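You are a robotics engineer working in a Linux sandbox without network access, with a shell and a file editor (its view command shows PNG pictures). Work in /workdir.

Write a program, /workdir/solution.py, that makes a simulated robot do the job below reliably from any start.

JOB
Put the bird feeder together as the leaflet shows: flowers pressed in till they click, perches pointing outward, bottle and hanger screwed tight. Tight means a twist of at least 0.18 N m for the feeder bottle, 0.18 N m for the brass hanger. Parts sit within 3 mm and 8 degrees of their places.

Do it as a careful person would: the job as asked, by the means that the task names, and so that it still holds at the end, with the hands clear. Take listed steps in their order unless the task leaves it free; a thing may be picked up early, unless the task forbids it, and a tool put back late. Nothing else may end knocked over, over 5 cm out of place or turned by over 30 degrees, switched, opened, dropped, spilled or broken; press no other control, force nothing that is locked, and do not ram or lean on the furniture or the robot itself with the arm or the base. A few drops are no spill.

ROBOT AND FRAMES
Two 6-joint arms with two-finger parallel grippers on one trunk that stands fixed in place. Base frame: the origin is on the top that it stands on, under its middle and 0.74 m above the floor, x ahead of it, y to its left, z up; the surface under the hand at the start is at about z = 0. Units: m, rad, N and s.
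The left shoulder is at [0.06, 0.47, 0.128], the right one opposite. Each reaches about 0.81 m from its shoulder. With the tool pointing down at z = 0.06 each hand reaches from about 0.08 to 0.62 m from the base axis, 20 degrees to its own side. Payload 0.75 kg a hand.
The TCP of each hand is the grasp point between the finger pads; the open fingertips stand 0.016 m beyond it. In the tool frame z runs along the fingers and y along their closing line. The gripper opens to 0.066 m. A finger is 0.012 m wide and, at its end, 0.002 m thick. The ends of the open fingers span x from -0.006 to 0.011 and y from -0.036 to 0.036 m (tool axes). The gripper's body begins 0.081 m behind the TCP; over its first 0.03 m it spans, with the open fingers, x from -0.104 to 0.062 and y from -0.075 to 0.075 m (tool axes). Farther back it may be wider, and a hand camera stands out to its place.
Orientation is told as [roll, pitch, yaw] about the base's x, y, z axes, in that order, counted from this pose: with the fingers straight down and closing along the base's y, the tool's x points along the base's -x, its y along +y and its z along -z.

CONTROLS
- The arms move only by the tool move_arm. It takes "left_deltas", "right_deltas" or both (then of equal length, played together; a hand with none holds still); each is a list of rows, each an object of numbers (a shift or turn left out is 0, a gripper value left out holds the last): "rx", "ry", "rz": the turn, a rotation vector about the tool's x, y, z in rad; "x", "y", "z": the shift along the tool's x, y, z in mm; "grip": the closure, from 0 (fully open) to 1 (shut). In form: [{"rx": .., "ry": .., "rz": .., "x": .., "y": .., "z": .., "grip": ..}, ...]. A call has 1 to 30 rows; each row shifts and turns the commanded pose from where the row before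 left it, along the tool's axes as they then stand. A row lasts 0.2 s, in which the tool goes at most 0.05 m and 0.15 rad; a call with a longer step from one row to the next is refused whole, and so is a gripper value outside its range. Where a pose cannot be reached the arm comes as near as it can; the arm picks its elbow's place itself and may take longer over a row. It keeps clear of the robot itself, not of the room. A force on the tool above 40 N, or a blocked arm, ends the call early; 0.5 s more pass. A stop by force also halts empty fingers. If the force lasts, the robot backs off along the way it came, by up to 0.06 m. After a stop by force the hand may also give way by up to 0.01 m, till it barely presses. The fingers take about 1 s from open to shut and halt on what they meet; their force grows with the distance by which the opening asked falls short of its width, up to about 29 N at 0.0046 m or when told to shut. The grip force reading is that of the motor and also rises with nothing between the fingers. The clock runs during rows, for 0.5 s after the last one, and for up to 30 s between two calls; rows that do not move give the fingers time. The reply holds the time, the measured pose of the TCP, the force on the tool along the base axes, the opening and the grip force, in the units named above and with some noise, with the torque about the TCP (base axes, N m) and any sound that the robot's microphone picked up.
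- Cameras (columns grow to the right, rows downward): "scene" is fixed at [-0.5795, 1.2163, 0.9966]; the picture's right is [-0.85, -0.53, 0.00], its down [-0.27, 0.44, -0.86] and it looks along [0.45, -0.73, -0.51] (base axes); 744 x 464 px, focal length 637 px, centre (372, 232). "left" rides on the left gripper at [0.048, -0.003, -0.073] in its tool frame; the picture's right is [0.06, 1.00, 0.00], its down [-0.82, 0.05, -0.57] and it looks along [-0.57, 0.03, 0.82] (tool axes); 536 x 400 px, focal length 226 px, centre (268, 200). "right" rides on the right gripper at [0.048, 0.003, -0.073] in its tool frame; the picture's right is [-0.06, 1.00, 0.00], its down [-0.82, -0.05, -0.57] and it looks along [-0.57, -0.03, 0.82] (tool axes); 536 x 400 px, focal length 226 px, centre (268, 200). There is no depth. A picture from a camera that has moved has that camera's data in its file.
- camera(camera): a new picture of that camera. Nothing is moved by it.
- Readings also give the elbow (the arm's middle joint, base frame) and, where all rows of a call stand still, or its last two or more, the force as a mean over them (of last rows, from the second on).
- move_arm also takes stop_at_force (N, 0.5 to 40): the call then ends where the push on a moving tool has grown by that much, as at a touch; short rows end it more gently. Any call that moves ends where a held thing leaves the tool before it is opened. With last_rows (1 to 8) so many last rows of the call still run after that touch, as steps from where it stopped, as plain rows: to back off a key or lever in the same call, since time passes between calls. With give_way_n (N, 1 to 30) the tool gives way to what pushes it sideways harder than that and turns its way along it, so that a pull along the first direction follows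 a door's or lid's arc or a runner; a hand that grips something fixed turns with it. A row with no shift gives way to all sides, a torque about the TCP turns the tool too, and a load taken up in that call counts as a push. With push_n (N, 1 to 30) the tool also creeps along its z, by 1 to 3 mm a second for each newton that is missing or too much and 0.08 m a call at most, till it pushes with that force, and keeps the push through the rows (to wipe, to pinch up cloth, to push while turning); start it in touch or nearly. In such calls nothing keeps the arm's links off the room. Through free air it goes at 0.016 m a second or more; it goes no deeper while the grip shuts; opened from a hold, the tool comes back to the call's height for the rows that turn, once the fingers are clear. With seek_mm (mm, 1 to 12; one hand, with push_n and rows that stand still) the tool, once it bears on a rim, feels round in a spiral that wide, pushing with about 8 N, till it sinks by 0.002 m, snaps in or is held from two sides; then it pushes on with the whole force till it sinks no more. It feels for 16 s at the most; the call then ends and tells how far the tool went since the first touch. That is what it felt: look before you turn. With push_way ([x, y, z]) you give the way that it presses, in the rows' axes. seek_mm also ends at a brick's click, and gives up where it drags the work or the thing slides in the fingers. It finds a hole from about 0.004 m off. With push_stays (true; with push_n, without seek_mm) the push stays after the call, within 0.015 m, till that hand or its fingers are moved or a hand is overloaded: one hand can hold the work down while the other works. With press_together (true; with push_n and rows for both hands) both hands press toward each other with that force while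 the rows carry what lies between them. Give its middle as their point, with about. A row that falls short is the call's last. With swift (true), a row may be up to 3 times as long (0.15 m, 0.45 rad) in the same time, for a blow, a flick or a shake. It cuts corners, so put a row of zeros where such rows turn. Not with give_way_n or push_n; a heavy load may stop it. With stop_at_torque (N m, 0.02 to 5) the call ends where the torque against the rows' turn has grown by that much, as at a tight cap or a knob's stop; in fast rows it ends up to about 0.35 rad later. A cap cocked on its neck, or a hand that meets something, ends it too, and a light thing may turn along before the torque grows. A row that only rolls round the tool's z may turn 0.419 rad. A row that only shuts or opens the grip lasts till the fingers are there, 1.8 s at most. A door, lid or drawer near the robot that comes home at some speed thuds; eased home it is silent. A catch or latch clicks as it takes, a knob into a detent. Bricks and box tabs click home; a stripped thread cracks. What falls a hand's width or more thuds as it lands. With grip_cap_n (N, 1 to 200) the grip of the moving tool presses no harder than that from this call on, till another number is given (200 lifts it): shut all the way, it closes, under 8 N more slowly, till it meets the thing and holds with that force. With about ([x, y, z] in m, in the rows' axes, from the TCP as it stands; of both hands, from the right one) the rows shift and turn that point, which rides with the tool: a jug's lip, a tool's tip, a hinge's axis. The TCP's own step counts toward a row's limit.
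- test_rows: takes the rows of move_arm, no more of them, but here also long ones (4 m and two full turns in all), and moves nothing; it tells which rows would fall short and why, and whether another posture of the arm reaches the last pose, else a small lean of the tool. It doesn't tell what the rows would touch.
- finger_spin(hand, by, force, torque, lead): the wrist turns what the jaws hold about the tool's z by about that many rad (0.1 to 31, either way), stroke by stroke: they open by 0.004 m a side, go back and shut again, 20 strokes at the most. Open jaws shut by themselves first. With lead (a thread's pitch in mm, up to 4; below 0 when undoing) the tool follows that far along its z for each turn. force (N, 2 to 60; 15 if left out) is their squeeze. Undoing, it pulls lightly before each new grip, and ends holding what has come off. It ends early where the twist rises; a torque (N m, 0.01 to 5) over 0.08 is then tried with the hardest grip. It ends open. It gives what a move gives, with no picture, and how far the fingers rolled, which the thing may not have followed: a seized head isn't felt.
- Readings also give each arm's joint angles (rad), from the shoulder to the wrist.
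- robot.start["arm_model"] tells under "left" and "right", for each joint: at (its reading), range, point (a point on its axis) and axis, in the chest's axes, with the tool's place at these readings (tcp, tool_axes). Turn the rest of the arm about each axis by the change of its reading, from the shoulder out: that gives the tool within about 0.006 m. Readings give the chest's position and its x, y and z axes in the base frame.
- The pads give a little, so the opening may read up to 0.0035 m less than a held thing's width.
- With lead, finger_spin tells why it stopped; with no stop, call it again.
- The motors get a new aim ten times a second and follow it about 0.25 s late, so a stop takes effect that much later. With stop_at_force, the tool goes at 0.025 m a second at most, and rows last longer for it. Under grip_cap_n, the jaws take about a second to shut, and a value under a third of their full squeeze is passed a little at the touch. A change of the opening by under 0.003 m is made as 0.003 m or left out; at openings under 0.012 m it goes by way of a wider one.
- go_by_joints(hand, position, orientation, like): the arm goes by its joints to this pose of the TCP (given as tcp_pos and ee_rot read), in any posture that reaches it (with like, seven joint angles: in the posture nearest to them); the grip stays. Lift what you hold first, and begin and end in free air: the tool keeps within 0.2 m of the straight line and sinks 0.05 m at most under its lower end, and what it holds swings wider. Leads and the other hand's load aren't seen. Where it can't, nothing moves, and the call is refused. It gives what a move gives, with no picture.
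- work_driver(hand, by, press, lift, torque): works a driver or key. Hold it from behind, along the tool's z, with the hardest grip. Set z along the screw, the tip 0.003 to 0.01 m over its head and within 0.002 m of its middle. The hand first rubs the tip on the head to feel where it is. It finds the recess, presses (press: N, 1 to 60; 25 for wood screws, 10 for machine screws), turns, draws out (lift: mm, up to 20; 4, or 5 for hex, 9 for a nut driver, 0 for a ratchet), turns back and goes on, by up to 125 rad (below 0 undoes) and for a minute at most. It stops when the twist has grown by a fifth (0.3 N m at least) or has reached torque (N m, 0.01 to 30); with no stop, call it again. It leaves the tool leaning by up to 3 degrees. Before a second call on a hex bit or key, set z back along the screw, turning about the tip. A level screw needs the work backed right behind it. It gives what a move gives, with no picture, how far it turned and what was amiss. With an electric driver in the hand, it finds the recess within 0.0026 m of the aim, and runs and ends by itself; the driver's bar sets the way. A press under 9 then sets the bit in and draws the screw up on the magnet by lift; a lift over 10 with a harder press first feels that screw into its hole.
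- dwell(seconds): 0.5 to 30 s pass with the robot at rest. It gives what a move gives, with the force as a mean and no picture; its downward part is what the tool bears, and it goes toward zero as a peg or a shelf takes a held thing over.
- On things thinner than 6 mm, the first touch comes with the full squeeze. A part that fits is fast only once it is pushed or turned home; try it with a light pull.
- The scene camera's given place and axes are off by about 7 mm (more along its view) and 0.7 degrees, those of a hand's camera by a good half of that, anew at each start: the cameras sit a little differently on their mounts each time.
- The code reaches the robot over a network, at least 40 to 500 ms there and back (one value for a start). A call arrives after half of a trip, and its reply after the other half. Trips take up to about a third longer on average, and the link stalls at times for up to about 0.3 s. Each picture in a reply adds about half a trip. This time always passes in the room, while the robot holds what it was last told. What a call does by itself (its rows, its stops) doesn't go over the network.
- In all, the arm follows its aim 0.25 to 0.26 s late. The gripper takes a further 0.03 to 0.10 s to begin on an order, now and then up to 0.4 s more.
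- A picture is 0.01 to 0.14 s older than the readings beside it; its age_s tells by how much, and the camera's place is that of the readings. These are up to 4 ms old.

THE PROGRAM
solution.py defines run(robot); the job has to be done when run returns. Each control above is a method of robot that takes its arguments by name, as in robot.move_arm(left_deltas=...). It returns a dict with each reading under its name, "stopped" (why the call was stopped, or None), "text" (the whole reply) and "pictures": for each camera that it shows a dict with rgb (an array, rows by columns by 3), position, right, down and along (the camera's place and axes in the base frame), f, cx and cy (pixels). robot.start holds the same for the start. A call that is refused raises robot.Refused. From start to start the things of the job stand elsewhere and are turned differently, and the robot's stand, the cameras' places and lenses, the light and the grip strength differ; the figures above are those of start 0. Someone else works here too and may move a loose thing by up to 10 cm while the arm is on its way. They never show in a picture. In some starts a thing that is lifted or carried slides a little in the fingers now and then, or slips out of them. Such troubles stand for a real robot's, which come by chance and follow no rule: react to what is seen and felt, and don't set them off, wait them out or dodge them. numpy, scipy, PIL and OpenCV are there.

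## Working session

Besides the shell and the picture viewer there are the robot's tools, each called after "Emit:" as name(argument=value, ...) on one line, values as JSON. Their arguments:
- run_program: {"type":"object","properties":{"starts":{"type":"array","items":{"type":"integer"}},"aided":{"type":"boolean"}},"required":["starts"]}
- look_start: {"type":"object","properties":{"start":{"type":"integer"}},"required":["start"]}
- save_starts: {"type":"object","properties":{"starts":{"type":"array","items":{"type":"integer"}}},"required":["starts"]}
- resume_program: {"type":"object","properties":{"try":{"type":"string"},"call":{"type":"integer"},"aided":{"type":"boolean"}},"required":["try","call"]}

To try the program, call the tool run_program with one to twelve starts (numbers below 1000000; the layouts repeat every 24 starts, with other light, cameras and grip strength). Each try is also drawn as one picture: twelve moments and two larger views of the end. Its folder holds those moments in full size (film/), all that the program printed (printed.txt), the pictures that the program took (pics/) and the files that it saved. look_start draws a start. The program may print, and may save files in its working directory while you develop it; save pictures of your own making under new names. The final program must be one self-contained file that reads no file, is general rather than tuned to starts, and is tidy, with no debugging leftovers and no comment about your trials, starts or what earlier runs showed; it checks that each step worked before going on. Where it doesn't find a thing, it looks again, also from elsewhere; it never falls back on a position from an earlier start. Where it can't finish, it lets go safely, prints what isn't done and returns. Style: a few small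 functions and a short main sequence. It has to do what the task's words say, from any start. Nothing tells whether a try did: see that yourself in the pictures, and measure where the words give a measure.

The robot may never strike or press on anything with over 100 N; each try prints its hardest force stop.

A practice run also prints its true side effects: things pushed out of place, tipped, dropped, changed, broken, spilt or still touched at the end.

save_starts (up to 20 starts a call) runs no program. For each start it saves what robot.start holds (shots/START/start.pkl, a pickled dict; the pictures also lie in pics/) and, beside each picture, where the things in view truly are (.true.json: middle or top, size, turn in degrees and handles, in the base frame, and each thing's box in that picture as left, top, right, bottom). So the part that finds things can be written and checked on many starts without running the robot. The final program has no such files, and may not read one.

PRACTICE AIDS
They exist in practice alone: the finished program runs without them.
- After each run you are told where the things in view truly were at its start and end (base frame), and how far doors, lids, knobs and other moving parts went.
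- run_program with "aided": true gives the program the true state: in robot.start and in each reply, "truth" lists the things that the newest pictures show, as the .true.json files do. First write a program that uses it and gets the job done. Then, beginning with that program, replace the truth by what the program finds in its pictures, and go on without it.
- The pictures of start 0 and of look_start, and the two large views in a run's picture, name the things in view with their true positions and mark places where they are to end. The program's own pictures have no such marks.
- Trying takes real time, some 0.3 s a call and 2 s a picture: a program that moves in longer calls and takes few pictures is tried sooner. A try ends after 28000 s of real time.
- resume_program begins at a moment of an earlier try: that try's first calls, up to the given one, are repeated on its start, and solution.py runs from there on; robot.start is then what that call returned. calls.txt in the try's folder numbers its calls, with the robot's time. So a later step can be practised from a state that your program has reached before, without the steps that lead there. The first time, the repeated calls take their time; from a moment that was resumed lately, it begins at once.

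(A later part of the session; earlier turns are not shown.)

```bash
cd /workdir; wc -l src/*.py dev/*.py; cat mk.sh; cat src/a_geom.py src/b_arm.py
```

```text
   94 src/a_geom.py
  189 src/b_arm.py
  187 src/c_vision.py
   80 src/d_parts.py
  237 src/e_world.py
  165 src/f_look.py
   13 dev/cu.py
   19 dev/fing.py
   35 dev/fing2.py
   51 dev/fitdish.py
   85 dev/fitparts.py
   12 dev/fr.py
   14 dev/kin.py
   16 dev/kin2.py
   50 dev/kin3.py
   50 dev/lib.py
   22 dev/p1.py
   17 dev/p2.py
   74 dev/probe_base.py
   16 dev/view.py
  128 dev/vis0.py
   31 dev/wrap.py
 1585 total
#!/bin/bash
# mk.sh [probe...]: solution.py = sources + development wrapper
cd /workdir; cat src/*.py dev/wrap.py "$@" > solution.py; python -m py_compile solution.py
"""Put the bird feeder together with two arms, guided by their hand cameras.

Poses are 4x4 matrices in the base frame; shapes are lists of convex point sets.
"""
import copy
import functools
import itertools

import cv2
import numpy as np
from scipy.optimize import least_squares
from scipy.spatial import ConvexHull
from scipy.spatial.transform import Rotation

MM = 0.001
DEG = np.pi / 180
X, Y, Z = np.eye(3)
inv = np.linalg.inv
norm = np.linalg.norm


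class Trouble(Exception):
    """A step could not be done."""


# ---------------------------------------------------------------- geometry

def pose(shift=(0, 0, 0), turn=(0, 0, 0)):
    """Pose, or stack of poses, from shifts and rotation vectors."""
    shift, turn = np.broadcast_arrays(np.asarray(shift, float), np.asarray(turn, float))
    T = np.zeros(shift.shape[:-1] + (4, 4))
    R = Rotation.from_rotvec(turn.reshape(-1, 3).copy()).as_matrix()
    T[..., :3, :3], T[..., :3, 3], T[..., 3, 3] = R.reshape(T[..., :3, :3].shape), shift, 1
    return T


def turned(axis, angle):
    return pose(turn=np.multiply.outer(angle, axis))


def raised(T, height):
    return pose(height * Z) @ T


def rotvec(T):
    return Rotation.from_matrix(T[..., :3, :3]).as_rotvec()


def apply(T, points):
    return points @ np.swapaxes(T[..., :3, :3], -1, -2) + (
        T[..., None, :3, 3] if np.ndim(points) > 1 else T[..., :3, 3])


def tilt(T):
    return np.arccos(np.clip(T[..., 2, 2], -1, 1))


def ramp(x, zero, one):
    return np.clip((x - zero) / (one - zero), 0, 1)


def around(n):
    return np.arange(n) * 2 * np.pi / n


def lathe(*profile, n=24):
    """Solid of revolution through (radius, height) pairs in mm."""
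    a, grow = around(n), 1 + (np.pi / n) ** 2 / 3
    return MM * np.vstack([np.c_[grow * r * np.cos(a), grow * r * np.sin(a), np.full(n, z)]
                           for r, z in profile])


def ring(*profile, n=24):
    rims = lathe(*profile, n=n).reshape(-1, n, 3)
    return [rims[:, [i - 1, i]].reshape(-1, 3) for i in range(n)]


def box(xs, ys, zs):
    """Box between limits in mm."""
    return MM * np.array([(x, y, z) for x in xs for y in ys for z in zs], float)


def skin(pieces, spacing):
    """Points spread over the surface of a shape."""
    points = []
    for piece in pieces:
        for corners in piece[ConvexHull(piece).simplices]:
            n = int(norm(corners - np.roll(corners, 1, 0), axis=1).max() / spacing * 2) + 1
            mix = [(i, j, n - i - j) for i in range(n + 1) for j in range(n + 1 - i)]
            points.append(np.array(mix) / n @ corners)
    points = np.vstack(pieces + points)
    return points[np.unique(np.round(points / spacing), axis=0, return_index=True)[1]]


# ---------------------------------------------------------------- arms

DOWN = turned(Y, np.pi)                 # the tool's axes at roll = pitch = yaw = 0
UPPER_ARM = np.array([0.05955, 0, 0.3])
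FOREARM, HAND = 0.3, 0.1998
LOWEST = np.array([-2.9, -1.7, 0.1, -2.6, 0.25, -2.9])
HIGHEST = np.array([2.9, 1.15, 2.9, 2.6, 2.1, 2.9])
STRETCH = 0.598                         # farthest the wrist is sent from the shoulder
SLIP = np.array([2, 3, 4, 5, 5, 5]) * 0.001     # the least that each joint moves by
WIDEST = 0.066


def finger(side, opening):
    """One finger in the tool's axes: its blade and its root."""
    blade = MM * np.array([(-2, 0, 16.4), (9, 0, 16.4), (-2, 2, 16.4), (9, 2, 16.4),
                           (19, 5, -38), (19, 26, -38), (-21, 5, -38), (-21, 26, -38)])
    root = box((-24, 21), (6, 42), (-58, -38))
    return [(piece + Y * opening / 2) * (1, side, 1) for piece in (blade, root)]


def chain(q):
    """Poses of the elbow, the wrist and the TCP from the shoulder, for joint angles q."""
    q = np.moveaxis(q, -1, 0)
    elbow = (turned(Z, q[0]) @ turned(Y, q[1]) @ pose(UPPER_ARM) @ turned(Y, q[2] - np.pi / 2))
    wrist = elbow @ pose(FOREARM * X) @ turned(X, q[3]) @ turned(Y, q[4])
    return elbow, wrist, wrist @ turned(X, q[5]) @ pose(HAND * X, np.pi / 2 * Y)


def lag(q, way):
    """How far the soft joints rest from their aim after moving the given way."""
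    elbow, wrist, tool = chain(q)
    lever = [(T[..., :2, 3] * np.stack([np.cos(q[..., 0]), np.sin(q[..., 0])], -1)).sum(-1)
             for T in (elbow, wrist, tool)]
    load = 7.0 * lever[0] + 6.4 * lever[1] + 3.2 * lever[2]
    sag, band = np.zeros(q.shape), np.zeros(q.shape) + (3, 7.5, 7, 3.5, 4, 3.5)
    sag[..., 1], sag[..., 2] = 3.9 + 2.95 * load, 8
    band[..., 1] += 1.95 * np.abs(load)
    return 0.001 * (sag - way * band)


class Arm:
    """One arm. Its readings are off by constant joint offsets, which calibrate() finds."""

    def __init__(self, robot, name):
        self.robot, self.name = robot, name
        side = 1 if name == "right" else -1
        self.signs = np.array([side, 1, 1, side, 1, side])
        self.base = pose((0.06, -0.47 * side, 0.128))
        self.home = pose((0.3, -0.47 * side, 0.3)) @ DOWN
        self.offset = np.zeros(6)
        self.trim = np.zeros(6)         # learnt part of each joint's lag
        self.held = None
        self.balance = np.float32(1)    # colour balance of its camera
        self.read(robot.start)
        self.aim, self.aim_known = self.reading, False
        self.given_mount = inv(self.tool) @ camera_pose(robot.start["pictures"][name])
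        self.mount = self.given_mount

    def forward(self, q):
        return self.base @ chain(q)[2]

    def inverse(self, T):
        """Joint angles for tool poses, and how far within the arm's limits they lie."""
        wrist = T[..., :3, 3] - HAND * T[..., :3, 2] - self.base[:3, 3]
        span, upper = norm(wrist, axis=-1), norm(UPPER_ARM)
        kink = np.arctan2(UPPER_ARM[0], UPPER_ARM[2])
        d = np.clip(span, 0.05, STRETCH + 0.006)
        q0 = np.arctan2(wrist[..., 1], wrist[..., 0])
        q1 = (np.arccos(wrist[..., 2] / span) - kink
              - np.arccos((upper ** 2 + d ** 2 - FOREARM ** 2) / (2 * upper * d)))
        q2 = kink + np.arccos((d ** 2 - upper ** 2 - FOREARM ** 2) / (2 * upper * FOREARM))
        M = turned(Y, np.pi / 2 - q1 - q2) @ turned(Z, -q0) @ T @ turned(Y, -np.pi / 2)
        q = np.stack([q0, q1, q2, np.arctan2(M[..., 1, 0], -M[..., 2, 0]),
                      np.arccos(np.clip(M[..., 0, 0], -1, 1)),
                      np.arctan2(M[..., 0, 1], M[..., 0, 2])], -1)
        room = np.minimum(q - LOWEST, HIGHEST - q).min(-1)
        return q, np.minimum(room, 10 * np.minimum(STRETCH - span, span - 0.17))

    def joints_read(self, T):
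        return self.inverse(T)[0]

    def read(self, reply):
        turn = Rotation.from_euler("xyz", reply[self.name + "_ee_rot"]).as_rotvec()
        self.reading = self.joints_read(pose(reply[self.name + "_tcp_pos"], turn) @ DOWN)
        self.opening = reply[self.name + "_opening"]
        self.reply = reply
        return reply

    @property
    def q(self):
        return self.reading + self.offset

    @property
    def tool(self):
        return self.forward(self.q)

    def call(self, control, **arguments):
        """Call a control that may leave the commanded pose anywhere near the measured one."""
        self.read(control(**arguments))
        self.aim, self.aim_known = self.reading, False
        return self.reply

    def rows(self, rows, **options):
        return self.read(self.robot.move_arm(**{self.name + "_deltas": rows}, **options))

    def grip(self, opening, force=200):
        closure = float(np.clip(1 - opening / WIDEST, 0, 1))
        self.rows([{"grip": closure}, {}], grip_cap_n=force)

    def play(self, aims, **options):
        """Command a series of joint readings; False if the move was stopped."""
        rows = []
        for aim in aims:
            for n in itertools.count(2):
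                poses = self.forward(np.linspace(self.aim, aim, n))
                steps = inv(poses[:-1]) @ poses[1:]
                shifts, turns = steps[:, :3, 3] / MM, rotvec(steps)
                if norm(shifts, axis=1).max() < 48 and norm(turns, axis=1).max() < 0.145:
                    break
            rows += [dict(zip(("x", "y", "z", "rx", "ry", "rz"), values))
                     for values in np.c_[shifts, turns].tolist()]
            self.aim = aim
        rows.append({})
        for i in range(0, len(rows), 30):
            if self.rows(rows[i:i + 30], **options)["stopped"]:
                self.aim, self.aim_known = self.reading, False
                return False
        return True

    def follow(self, path, boost=0.0, **options):
        """Move through true joint angles, leading each joint by its lag, and let it rest."""
        way = np.clip(np.diff(path, axis=0, prepend=[self.q]) / 0.0004, -1, 1)
        path, way = np.vstack([path, path[-1], path[-1]]), np.vstack([way, way[-1], 0 * way[-1]])
        return self.play(path - self.offset - lag(path, way) - self.trim + way * boost, **options)

    def glide(self, goal, step=0.012, **options):
        """Move the tool straight to a pose, by steps of the given length."""
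        start = self.tool
        move = inv(start) @ goal
        n = int(max(norm(move[:3, 3]), 0.2 * norm(rotvec(move))) / step) + 1
        t = np.arange(1, n + 1)[:, None] / n
        path = self.inverse(start @ pose(t * move[:3, 3], t * rotvec(move)))[0]
        return self.follow(np.clip(path, LOWEST - 0.1, HIGHEST + 0.08), **options)

    def miss(self, goal):
        move = inv(self.tool) @ goal
        return max(norm(move[:3, 3]), 0.04 * norm(rotvec(move)))

    def jacobian(self):
        """Shift and turn of the tool, in the base's axes, for a small move of each joint."""
        tool, moved = self.tool, self.forward(self.q + 1e-4 * np.eye(6))
        return np.c_[(moved - tool)[:, :3, 3], rotvec(moved @ inv(tool))].T / 1e-4

    def settle(self, goal, aside=1.2 * MM, above=1.5 * MM, tries=8):
        """Nudge the tool onto a pose. The joints slip in jumps, so as few as possible move."""
        scale = 1 / np.array([aside, aside, above, 0.02, 0.02, 0.02])
        boost = np.zeros(6)
        for _ in range(tries):
            q, tool = self.q, self.tool
            error = scale * np.r_[(goal - tool)[:3, 3], rotvec(goal @ inv(tool))]
            if max(norm(error[:2]), *np.abs(error[2:])) < 1:
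                return True
            J, choices = scale[:, None] * self.jacobian(), []
            for used in list(itertools.product((0, 1), repeat=6))[1:]:
                step = np.linalg.lstsq(J * used, error, rcond=None)[0] * used
                step = np.sign(step) * np.maximum(np.abs(step), SLIP)
                choices.append((norm(error - J @ step) ** 2 + norm(J * used * SLIP * 0.7) ** 2, step))
            step = min(choices, key=lambda choice: choice[0])[1]
            self.follow(q + step[None], boost)
            stuck = np.abs(self.q - q) < 0.3 * np.abs(step)
            boost = np.where(stuck, boost + 0.002, 0)
            self.trim += 0.25 * np.clip(self.q - q - step, -0.01, 0.01) * ~stuck
        return False

    def jump(self, q):
        """Go by the joints, which also makes the commanded pose known."""
        aim = q - self.offset - lag(q, np.clip((q - self.q) / 0.01, -1, 1))
        T = self.forward(aim)
        angles = Rotation.from_matrix((T @ DOWN)[:3, :3]).as_euler("xyz")
        self.read(self.robot.go_by_joints(
            hand=self.name, position=T[:3, 3].tolist(), orientation=angles.tolist(),
            like=np.insert(aim * self.signs, 2, 0).tolist()))
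        self.aim_known = not self.reply["stopped"]
        self.aim = aim if self.aim_known else self.reading

    def picture(self):
        return Picture(self, self.robot.camera(camera=self.name)["pictures"][self.name])
```

```bash
cd /workdir; cat src/c_vision.py src/d_parts.py
```

```text
# ---------------------------------------------------------------- pictures

# Each colour is judged from log(red / green), log(blue / green) and brightness,
# after the picture is balanced so that the table top has a fixed colour.
TABLE = np.array([130, 162, 126], np.float32)
COLOURS = {
    "table": lambda r, b, v: ramp(abs(r + 0.21), 0.14, 0.08) * ramp(abs(b + 0.24), 0.14, 0.08),
    "red": lambda r, b, v: ramp(r, 0.2, 0.5) * ramp(b, -0.5, -0.3),
    "yellow": lambda r, b, v: ramp(b, -0.5, -0.95) * ramp(r, 0.7, 0.5) * ramp(r, -0.3, -0.1),
    "maroon": lambda r, b, v: ramp(r, 0.25, 0.5) * ramp(b, -0.9, -0.4),
    "brass": lambda r, b, v: ramp(b, -0.4, -0.7) * ramp(r, -0.2, 0),
    "black": lambda r, b, v: (ramp(v, 0.75, 0.5) * ramp(r, -0.2, -0.08) * ramp(r, 0.45, 0.25)
                              * ramp(b, -0.4, -0.2)),
    "white": lambda r, b, v: ramp(v, 0.3, 0.5) * ramp(r + b, -0.35, -0.15) * ramp(r, 0.3, 0.15),
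    "green": lambda r, b, v: ramp(r, -0.28, -0.45),
    "wood": lambda r, b, v: (ramp(r, -0.08, 0.1) * ramp(r, 0.6, 0.45) * ramp(b, -0.95, -0.7)
                             * ramp(b, -0.1, -0.2)),
    "dark": lambda r, b, v: ramp(v, 0.75, 0.25),
    "bottle": lambda r, b, v: np.maximum(ramp(b, -0.2, -0.09) * ramp(v, 0.45, 0.65),
                                         ramp(r, -0.15, -0.03) * ramp(b, -0.4, -0.25)),
}


def camera_pose(data):
    axes = Rotation.from_matrix(np.c_[data["right"], data["down"], data["along"]])
    return pose(data["position"], axes.as_rotvec())


def sample(image, pixels):
    pixels = pixels.astype(np.float32)
    return cv2.remap(image, pixels[..., 0], pixels[..., 1], cv2.INTER_LINEAR,
                     borderMode=cv2.BORDER_REPLICATE)


class Tones:
    def __init__(self, rgb, balance):
        self.rgb, self.balance = rgb, balance


@functools.lru_cache(16)
def colour_map(tones, name):
    r, g, b = cv2.split(cv2.GaussianBlur(np.float32(tones.rgb), (0, 0), 0.7) * tones.balance + 6)
    return COLOURS[name](np.log(r / g), np.log(b / g), np.maximum(np.maximum(r, g), b) / 168)


class Picture:
    """A hand camera's picture, with a mask of what must not be looked at."""

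    def __init__(self, arm, data):
        self.arm, self.f = arm, data["f"]
        self.middle = np.array([data["cx"], data["cy"]]) - 0.5
        self.reading = arm.joints_read(camera_pose(data) @ inv(arm.given_mount))
        self.opening = arm.opening
        self.rgb = np.ascontiguousarray(data["rgb"], np.uint8)
        self.size = self.rgb.shape[:2]
        some = self.rgb[::4, ::4].reshape(-1, 3)
        r, g, b = some.T
        top = some[(g > 1.08 * r) & (g > 1.03 * b) & (r > 0.6 * g) & (g > 60)]
        if len(top) > 300:
            arm.balance = np.float32(TABLE / np.median(top, axis=0))
        self.colour = functools.partial(colour_map, Tones(self.rgb, arm.balance))
        self.place()

    def place(self):
        """Work out the camera's pose with the arm's present calibration."""
        self.tool = self.arm.forward(self.reading + self.arm.offset)
        self.eye = self.tool @ self.arm.mount
        self.view = inv(self.eye)
        self.hidden = np.ones(self.size, np.uint8)
        self.hidden[2:-2, 2:-2] = 0
        fingers = finger(1, self.opening) + finger(-1, self.opening)
        self.hidden = self.without([(fingers, self.tool)]).hidden

    def project(self, points, T=np.eye(4)):
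        p = apply(self.view @ T, points)
        return p[..., :2] / np.maximum(p[..., 2:], 0.001) * self.f + self.middle, p[..., 2]

    def on_level(self, pixel, height):
        ray = self.eye[:3, :3] @ np.r_[(pixel - self.middle) / self.f, 1]
        return self.eye[:3, 3] + ray * (height - self.eye[2, 3]) / min(ray[2], -0.01)

    def silhouette(self, pieces, T):
        mask = np.zeros(self.size, np.uint8)
        for piece in pieces:
            pixels, depth = self.project(piece, T)
            if depth.min() > 0.005:
                hull = cv2.convexHull((16 * pixels).astype(np.int32))
                cv2.fillConvexPoly(mask, hull, 1, shift=4)
        return mask

    def without(self, bodies):
        """The same picture with some (pieces, pose) bodies masked out."""
        other = copy.copy(self)
        for pieces, T in bodies:
            other.hidden = other.hidden | cv2.dilate(self.silhouette(pieces, T), np.ones((5, 5)))
        return other

    def rim(self, corners, T):
        """Points along a convex figure's outline, and their outward normals in the picture."""
        pixels, depth = self.project(corners, T)
        if depth.min() < 0.01:
            return np.zeros((0, 3)), np.zeros((0, 2))
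        i = cv2.convexHull(pixels.astype(np.float32), returnPoints=False).ravel()
        j = np.roll(i, -1)
        sides = pixels[j] - pixels[i]
        lengths = norm(sides, axis=1) + 1e-9
        ends = np.cumsum(lengths)
        n = int(np.clip(ends[-1] / 2.5, 4, 400))
        along = (np.arange(n) + 0.5) * ends[-1] / n
        k = np.searchsorted(ends, along)
        i, j, t = i[k], j[k], 1 - (ends[k] - along) / lengths[k]
        t = t * depth[i] / (t * depth[i] + (1 - t) * depth[j])
        return (corners[i] + t[:, None] * (corners[j] - corners[i]),
                sides[k, ::-1] * (1, -1) / lengths[k, None])

    def shows(self, pixels):
        return sample(self.hidden, pixels[:, None])[:, 0] == 0

    def expected_edges(self, kind, T):
        """The outline and the marks of a part, as (colour, points, normals)."""
        points, normals = map(np.vstack, zip(*[self.rim(piece, T) for piece in kind.pieces]))
        if len(points):
            beside = self.project(points, T)[0] + 2 * normals
            free = sample(self.silhouette(kind.pieces, T), beside[:, None])[:, 0] == 0
            yield kind.colour, points[free], normals[free]
        eye = apply(inv(T), self.eye[:3, 3])
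        for colour, corners in kind.marks:
            sight = eye - corners.mean(0)
            if sight[2] > 0.35 * norm(sight):
                yield (colour, *self.rim(corners, T))

    def find_edges(self, colour, pixels, normals, reach):
        """Where a colour ends along each normal, and how clearly."""
        steps = np.arange(-reach - 2, reach + 2.1)
        c = sample(self.colour(colour), pixels[:, None] + steps[:, None] * normals[:, None])
        fall = (c[:, :-4] + c[:, 1:-3] - c[:, 3:-1] - c[:, 4:]) / 2
        best = np.argmax(fall * (1 - 0.4 * (steps[2:-2] / reach) ** 2), axis=1)
        edges = pixels + steps[best + 2, None] * normals
        for _ in range(2):
            across = np.arange(-2.25, 2.3, 0.5)[:, None] * normals[:, None]
            c = sample(self.rgb, edges[:, None] + across).astype(float)
            inner, outer = c[:, :2].mean(1, keepdims=True), c[:, -2:].mean(1, keepdims=True)
            share = ((c - outer) * (inner - outer)).sum(2) / (((inner - outer) ** 2).sum(2) + 1)
            edges = edges + (np.clip(share, 0, 1).sum(1, keepdims=True) / 2 - 2.5) * normals
        clear = ramp(fall[np.arange(len(best)), best], 0.15, 0.5)
        return edges, clear * self.shows(edges + 2 * normals)

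    def match(self, kind, T, reach):
        found = [(np.zeros((0, 3)), np.zeros((0, 2)), np.zeros((0, 2)), np.zeros(0))]
        for colour, points, normals in self.expected_edges(kind, T):
            pixels = self.project(points, T)[0]
            seen = self.shows(pixels + 2 * normals) if len(points) else np.zeros(0, bool)
            if seen.any():
                found.append((points[seen], normals[seen],
                              *self.find_edges(colour, pixels[seen], normals[seen], reach)))
        return [np.concatenate(column) for column in zip(*found)]


class Fit:
    """A part's pose fitted to the edges in a picture.

    The pose may leave its first guess by about `spread` (shifts, then turns) in `frame`.
    """

    def __init__(self, picture, kind, guess, spread, reach=8, frame=None):
        frame = pose(apply(guess, kind.centre)) if frame is None else frame
        local, spread, change = inv(frame) @ guess, np.array(spread), np.zeros(6)
        self.picture, self.T = picture, guess
        for reach in [r for r in (24, 18, 12, 8, 5, 3, 3, 3) if r <= reach]:
            points, normals, edges, clear = picture.match(kind, self.T, reach)
            for _ in range(3):
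                pixels, depth = picture.project(points, self.T)
                error = ((edges - pixels) * normals).sum(1)
                slope = np.c_[picture.f * normals, -((pixels - picture.middle) * normals).sum(1)]
                slope = slope / depth[:, None] @ (picture.view @ frame)[:3, :3]
                lever = apply(inv(frame) @ self.T, points) - change[:3]
                J = np.c_[slope, np.cross(lever, slope)]
                weight = clear / (1 + (error / max(reach / 2.5, 1.2)) ** 2) ** 2
                self.information = J.T @ (J * weight[:, None])
                stiff = reach / spread ** 2
                change += np.linalg.solve(self.information + np.diag(stiff),
                                          J.T @ (weight * error) - stiff * change)
                self.T = frame @ pose(change[:3], change[3:]) @ local
        self.support = weight.sum()
        self.quality = self.support / (len(weight) + 5)


# ---------------------------------------------------------------- the parts

class Kind:
    """A kind of part: its looks, the ways it lies on the table and where it is gripped."""

    def __init__(self, name, count, colour, pieces, marks=(), rests=(np.eye(4),), repeats=99):
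        self.name, self.count, self.colour = name, count, colour
        self.pieces, self.marks, self.rests, self.repeats = pieces, marks, rests, repeats
        self.corners = np.vstack(pieces)
        self.centre = (self.corners.min(0) + self.corners.max(0)) / 2
        self.radius = norm(self.corners - self.centre, axis=1).max()
        self.skin = skin(pieces, self.radius / 5)

    def headings(self, rest):
        """The turns about the vertical that look different when the part lies like this."""
        if self.repeats > 1 and abs(rest[2, 2]) > 0.99:
            return turned(Z, around(48)[:max(48 // self.repeats, 1)])
        return turned(Z, around(24))

    def grounded(self, T, place=None):
        """The pose let down onto the table, with the part's centre over a place if given."""
        shift = np.zeros(T.shape[:-2] + (3,))
        shift[..., 2] = -apply(T, self.corners)[..., 2].min(-1)
        if place is not None:
            shift[..., :2] = place[:2] - apply(T, self.centre)[..., :2]
        return pose(shift) @ T


def resting(up):
    """The turn that brings a direction of a part to the top."""
    axis = np.cross(up, Z)
    return turned(axis / norm(axis), np.arccos(up[2] / norm(up)))


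def copies(poses, *pieces):
    return [apply(T, piece) for T in poses for piece in pieces]


UPRIGHT, ON_SIDE = np.eye(4), turned(Y, 90 * DEG)
PORTS = turned(Z, around(4)) @ pose(50 * MM * X)
SOCKETS = turned(Z, around(4)) @ pose(80 * MM * X)

DISH = Kind(
    "dish", 1, "red",
    [lathe((70, 0), (70, 16), (66, 20), n=72), lathe((15, 20), (15, 38), (12, 41))]
    + copies(PORTS, lathe((9, 20), (9, 30.5)))
    + copies(SOCKETS, box((-20, 9), (-9, 9), (0, 19.6))),
    [("dark", mark) for mark in [lathe((10.8, 39.3))] + copies(PORTS, lathe((4.22, 29.1)))
     + copies(SOCKETS, box((-4.25, 4.25), (-4.25, 4.25), (18,)))], repeats=4)
FLOWER = Kind(
    "flower", 4, "yellow",
    [lathe((13.6, 16.6), (13.6, 25)), lathe((8.45, 9.3), (8.45, 16.6)),
     lathe((2.7, 0), (3.9, 1.2), (3.9, 9.3), n=12)],
    [("maroon", lathe((3.3, 25)))],
    [UPRIGHT, turned(Y, 57 * DEG), ON_SIDE, turned(Y, 180 * DEG)])
PERCH = Kind(
    "perch", 4, "black",
    [box((-7.7, 7.7), (-7.7, 7.7), (13, 28.7)), box((-4, 4), (-4, 4), (0.5, 13)),
     box((7, 34), (-2.35, 2.35), (16.3, 20.5)),
     apply(pose((0.0342, 0, 0.0182), 90 * DEG * X), lathe((2.8, -22), (2.8, 22), n=12))],
    rests=[turned(Y, 26 * DEG), UPRIGHT, resting(X), resting((0.33, 0.94, 0)),
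           resting((0.33, -0.94, 0)), turned(Y, 166 * DEG)], repeats=1)
SEAL = Kind("seal", 1, "white", ring((24, 0), (24, 8.5), (17.5, 8.5), (16.5, 7.5), (16.5, 0)))
BOTTLE = Kind(
    "bottle", 1, "bottle",
    [lathe((22.7, 0), (22.7, 16)), lathe((19, 16), (19, 21)),
     lathe((19, 21), (28, 34.5), (29, 38.5), (29, 106), (27.4, 114), (18.7, 122)),
     lathe((17.8, 122), (17.8, 126.3)), lathe((3.5, 126), (3.5, 157), n=12)],
    rests=[ON_SIDE, UPRIGHT])
MOAT = Kind("moat", 1, "green", [lathe((27, 0), (27, 18.1), n=40), lathe((8.5, 10), (8.5, 21.2))],
            [("dark", lathe((4.4, 21.2))), ("dark", lathe((23.8, 18.1), n=40))])
HANGER = Kind(
    "hanger", 1, "brass",
    [lathe((13, 0), (13, 14.7), (10.4, 17.3))]
    + copies([pose(31.75 * MM * Z, 90 * DEG * X)],
             *ring(*zip(12.25 + 2.2 * np.cos(around(6)), 2.2 * np.sin(around(6))), n=12)),
    rests=[turned(X, 108 * DEG), UPRIGHT], repeats=2)
LOOSE = [BOTTLE, MOAT, SEAL, FLOWER, HANGER, PERCH]
```

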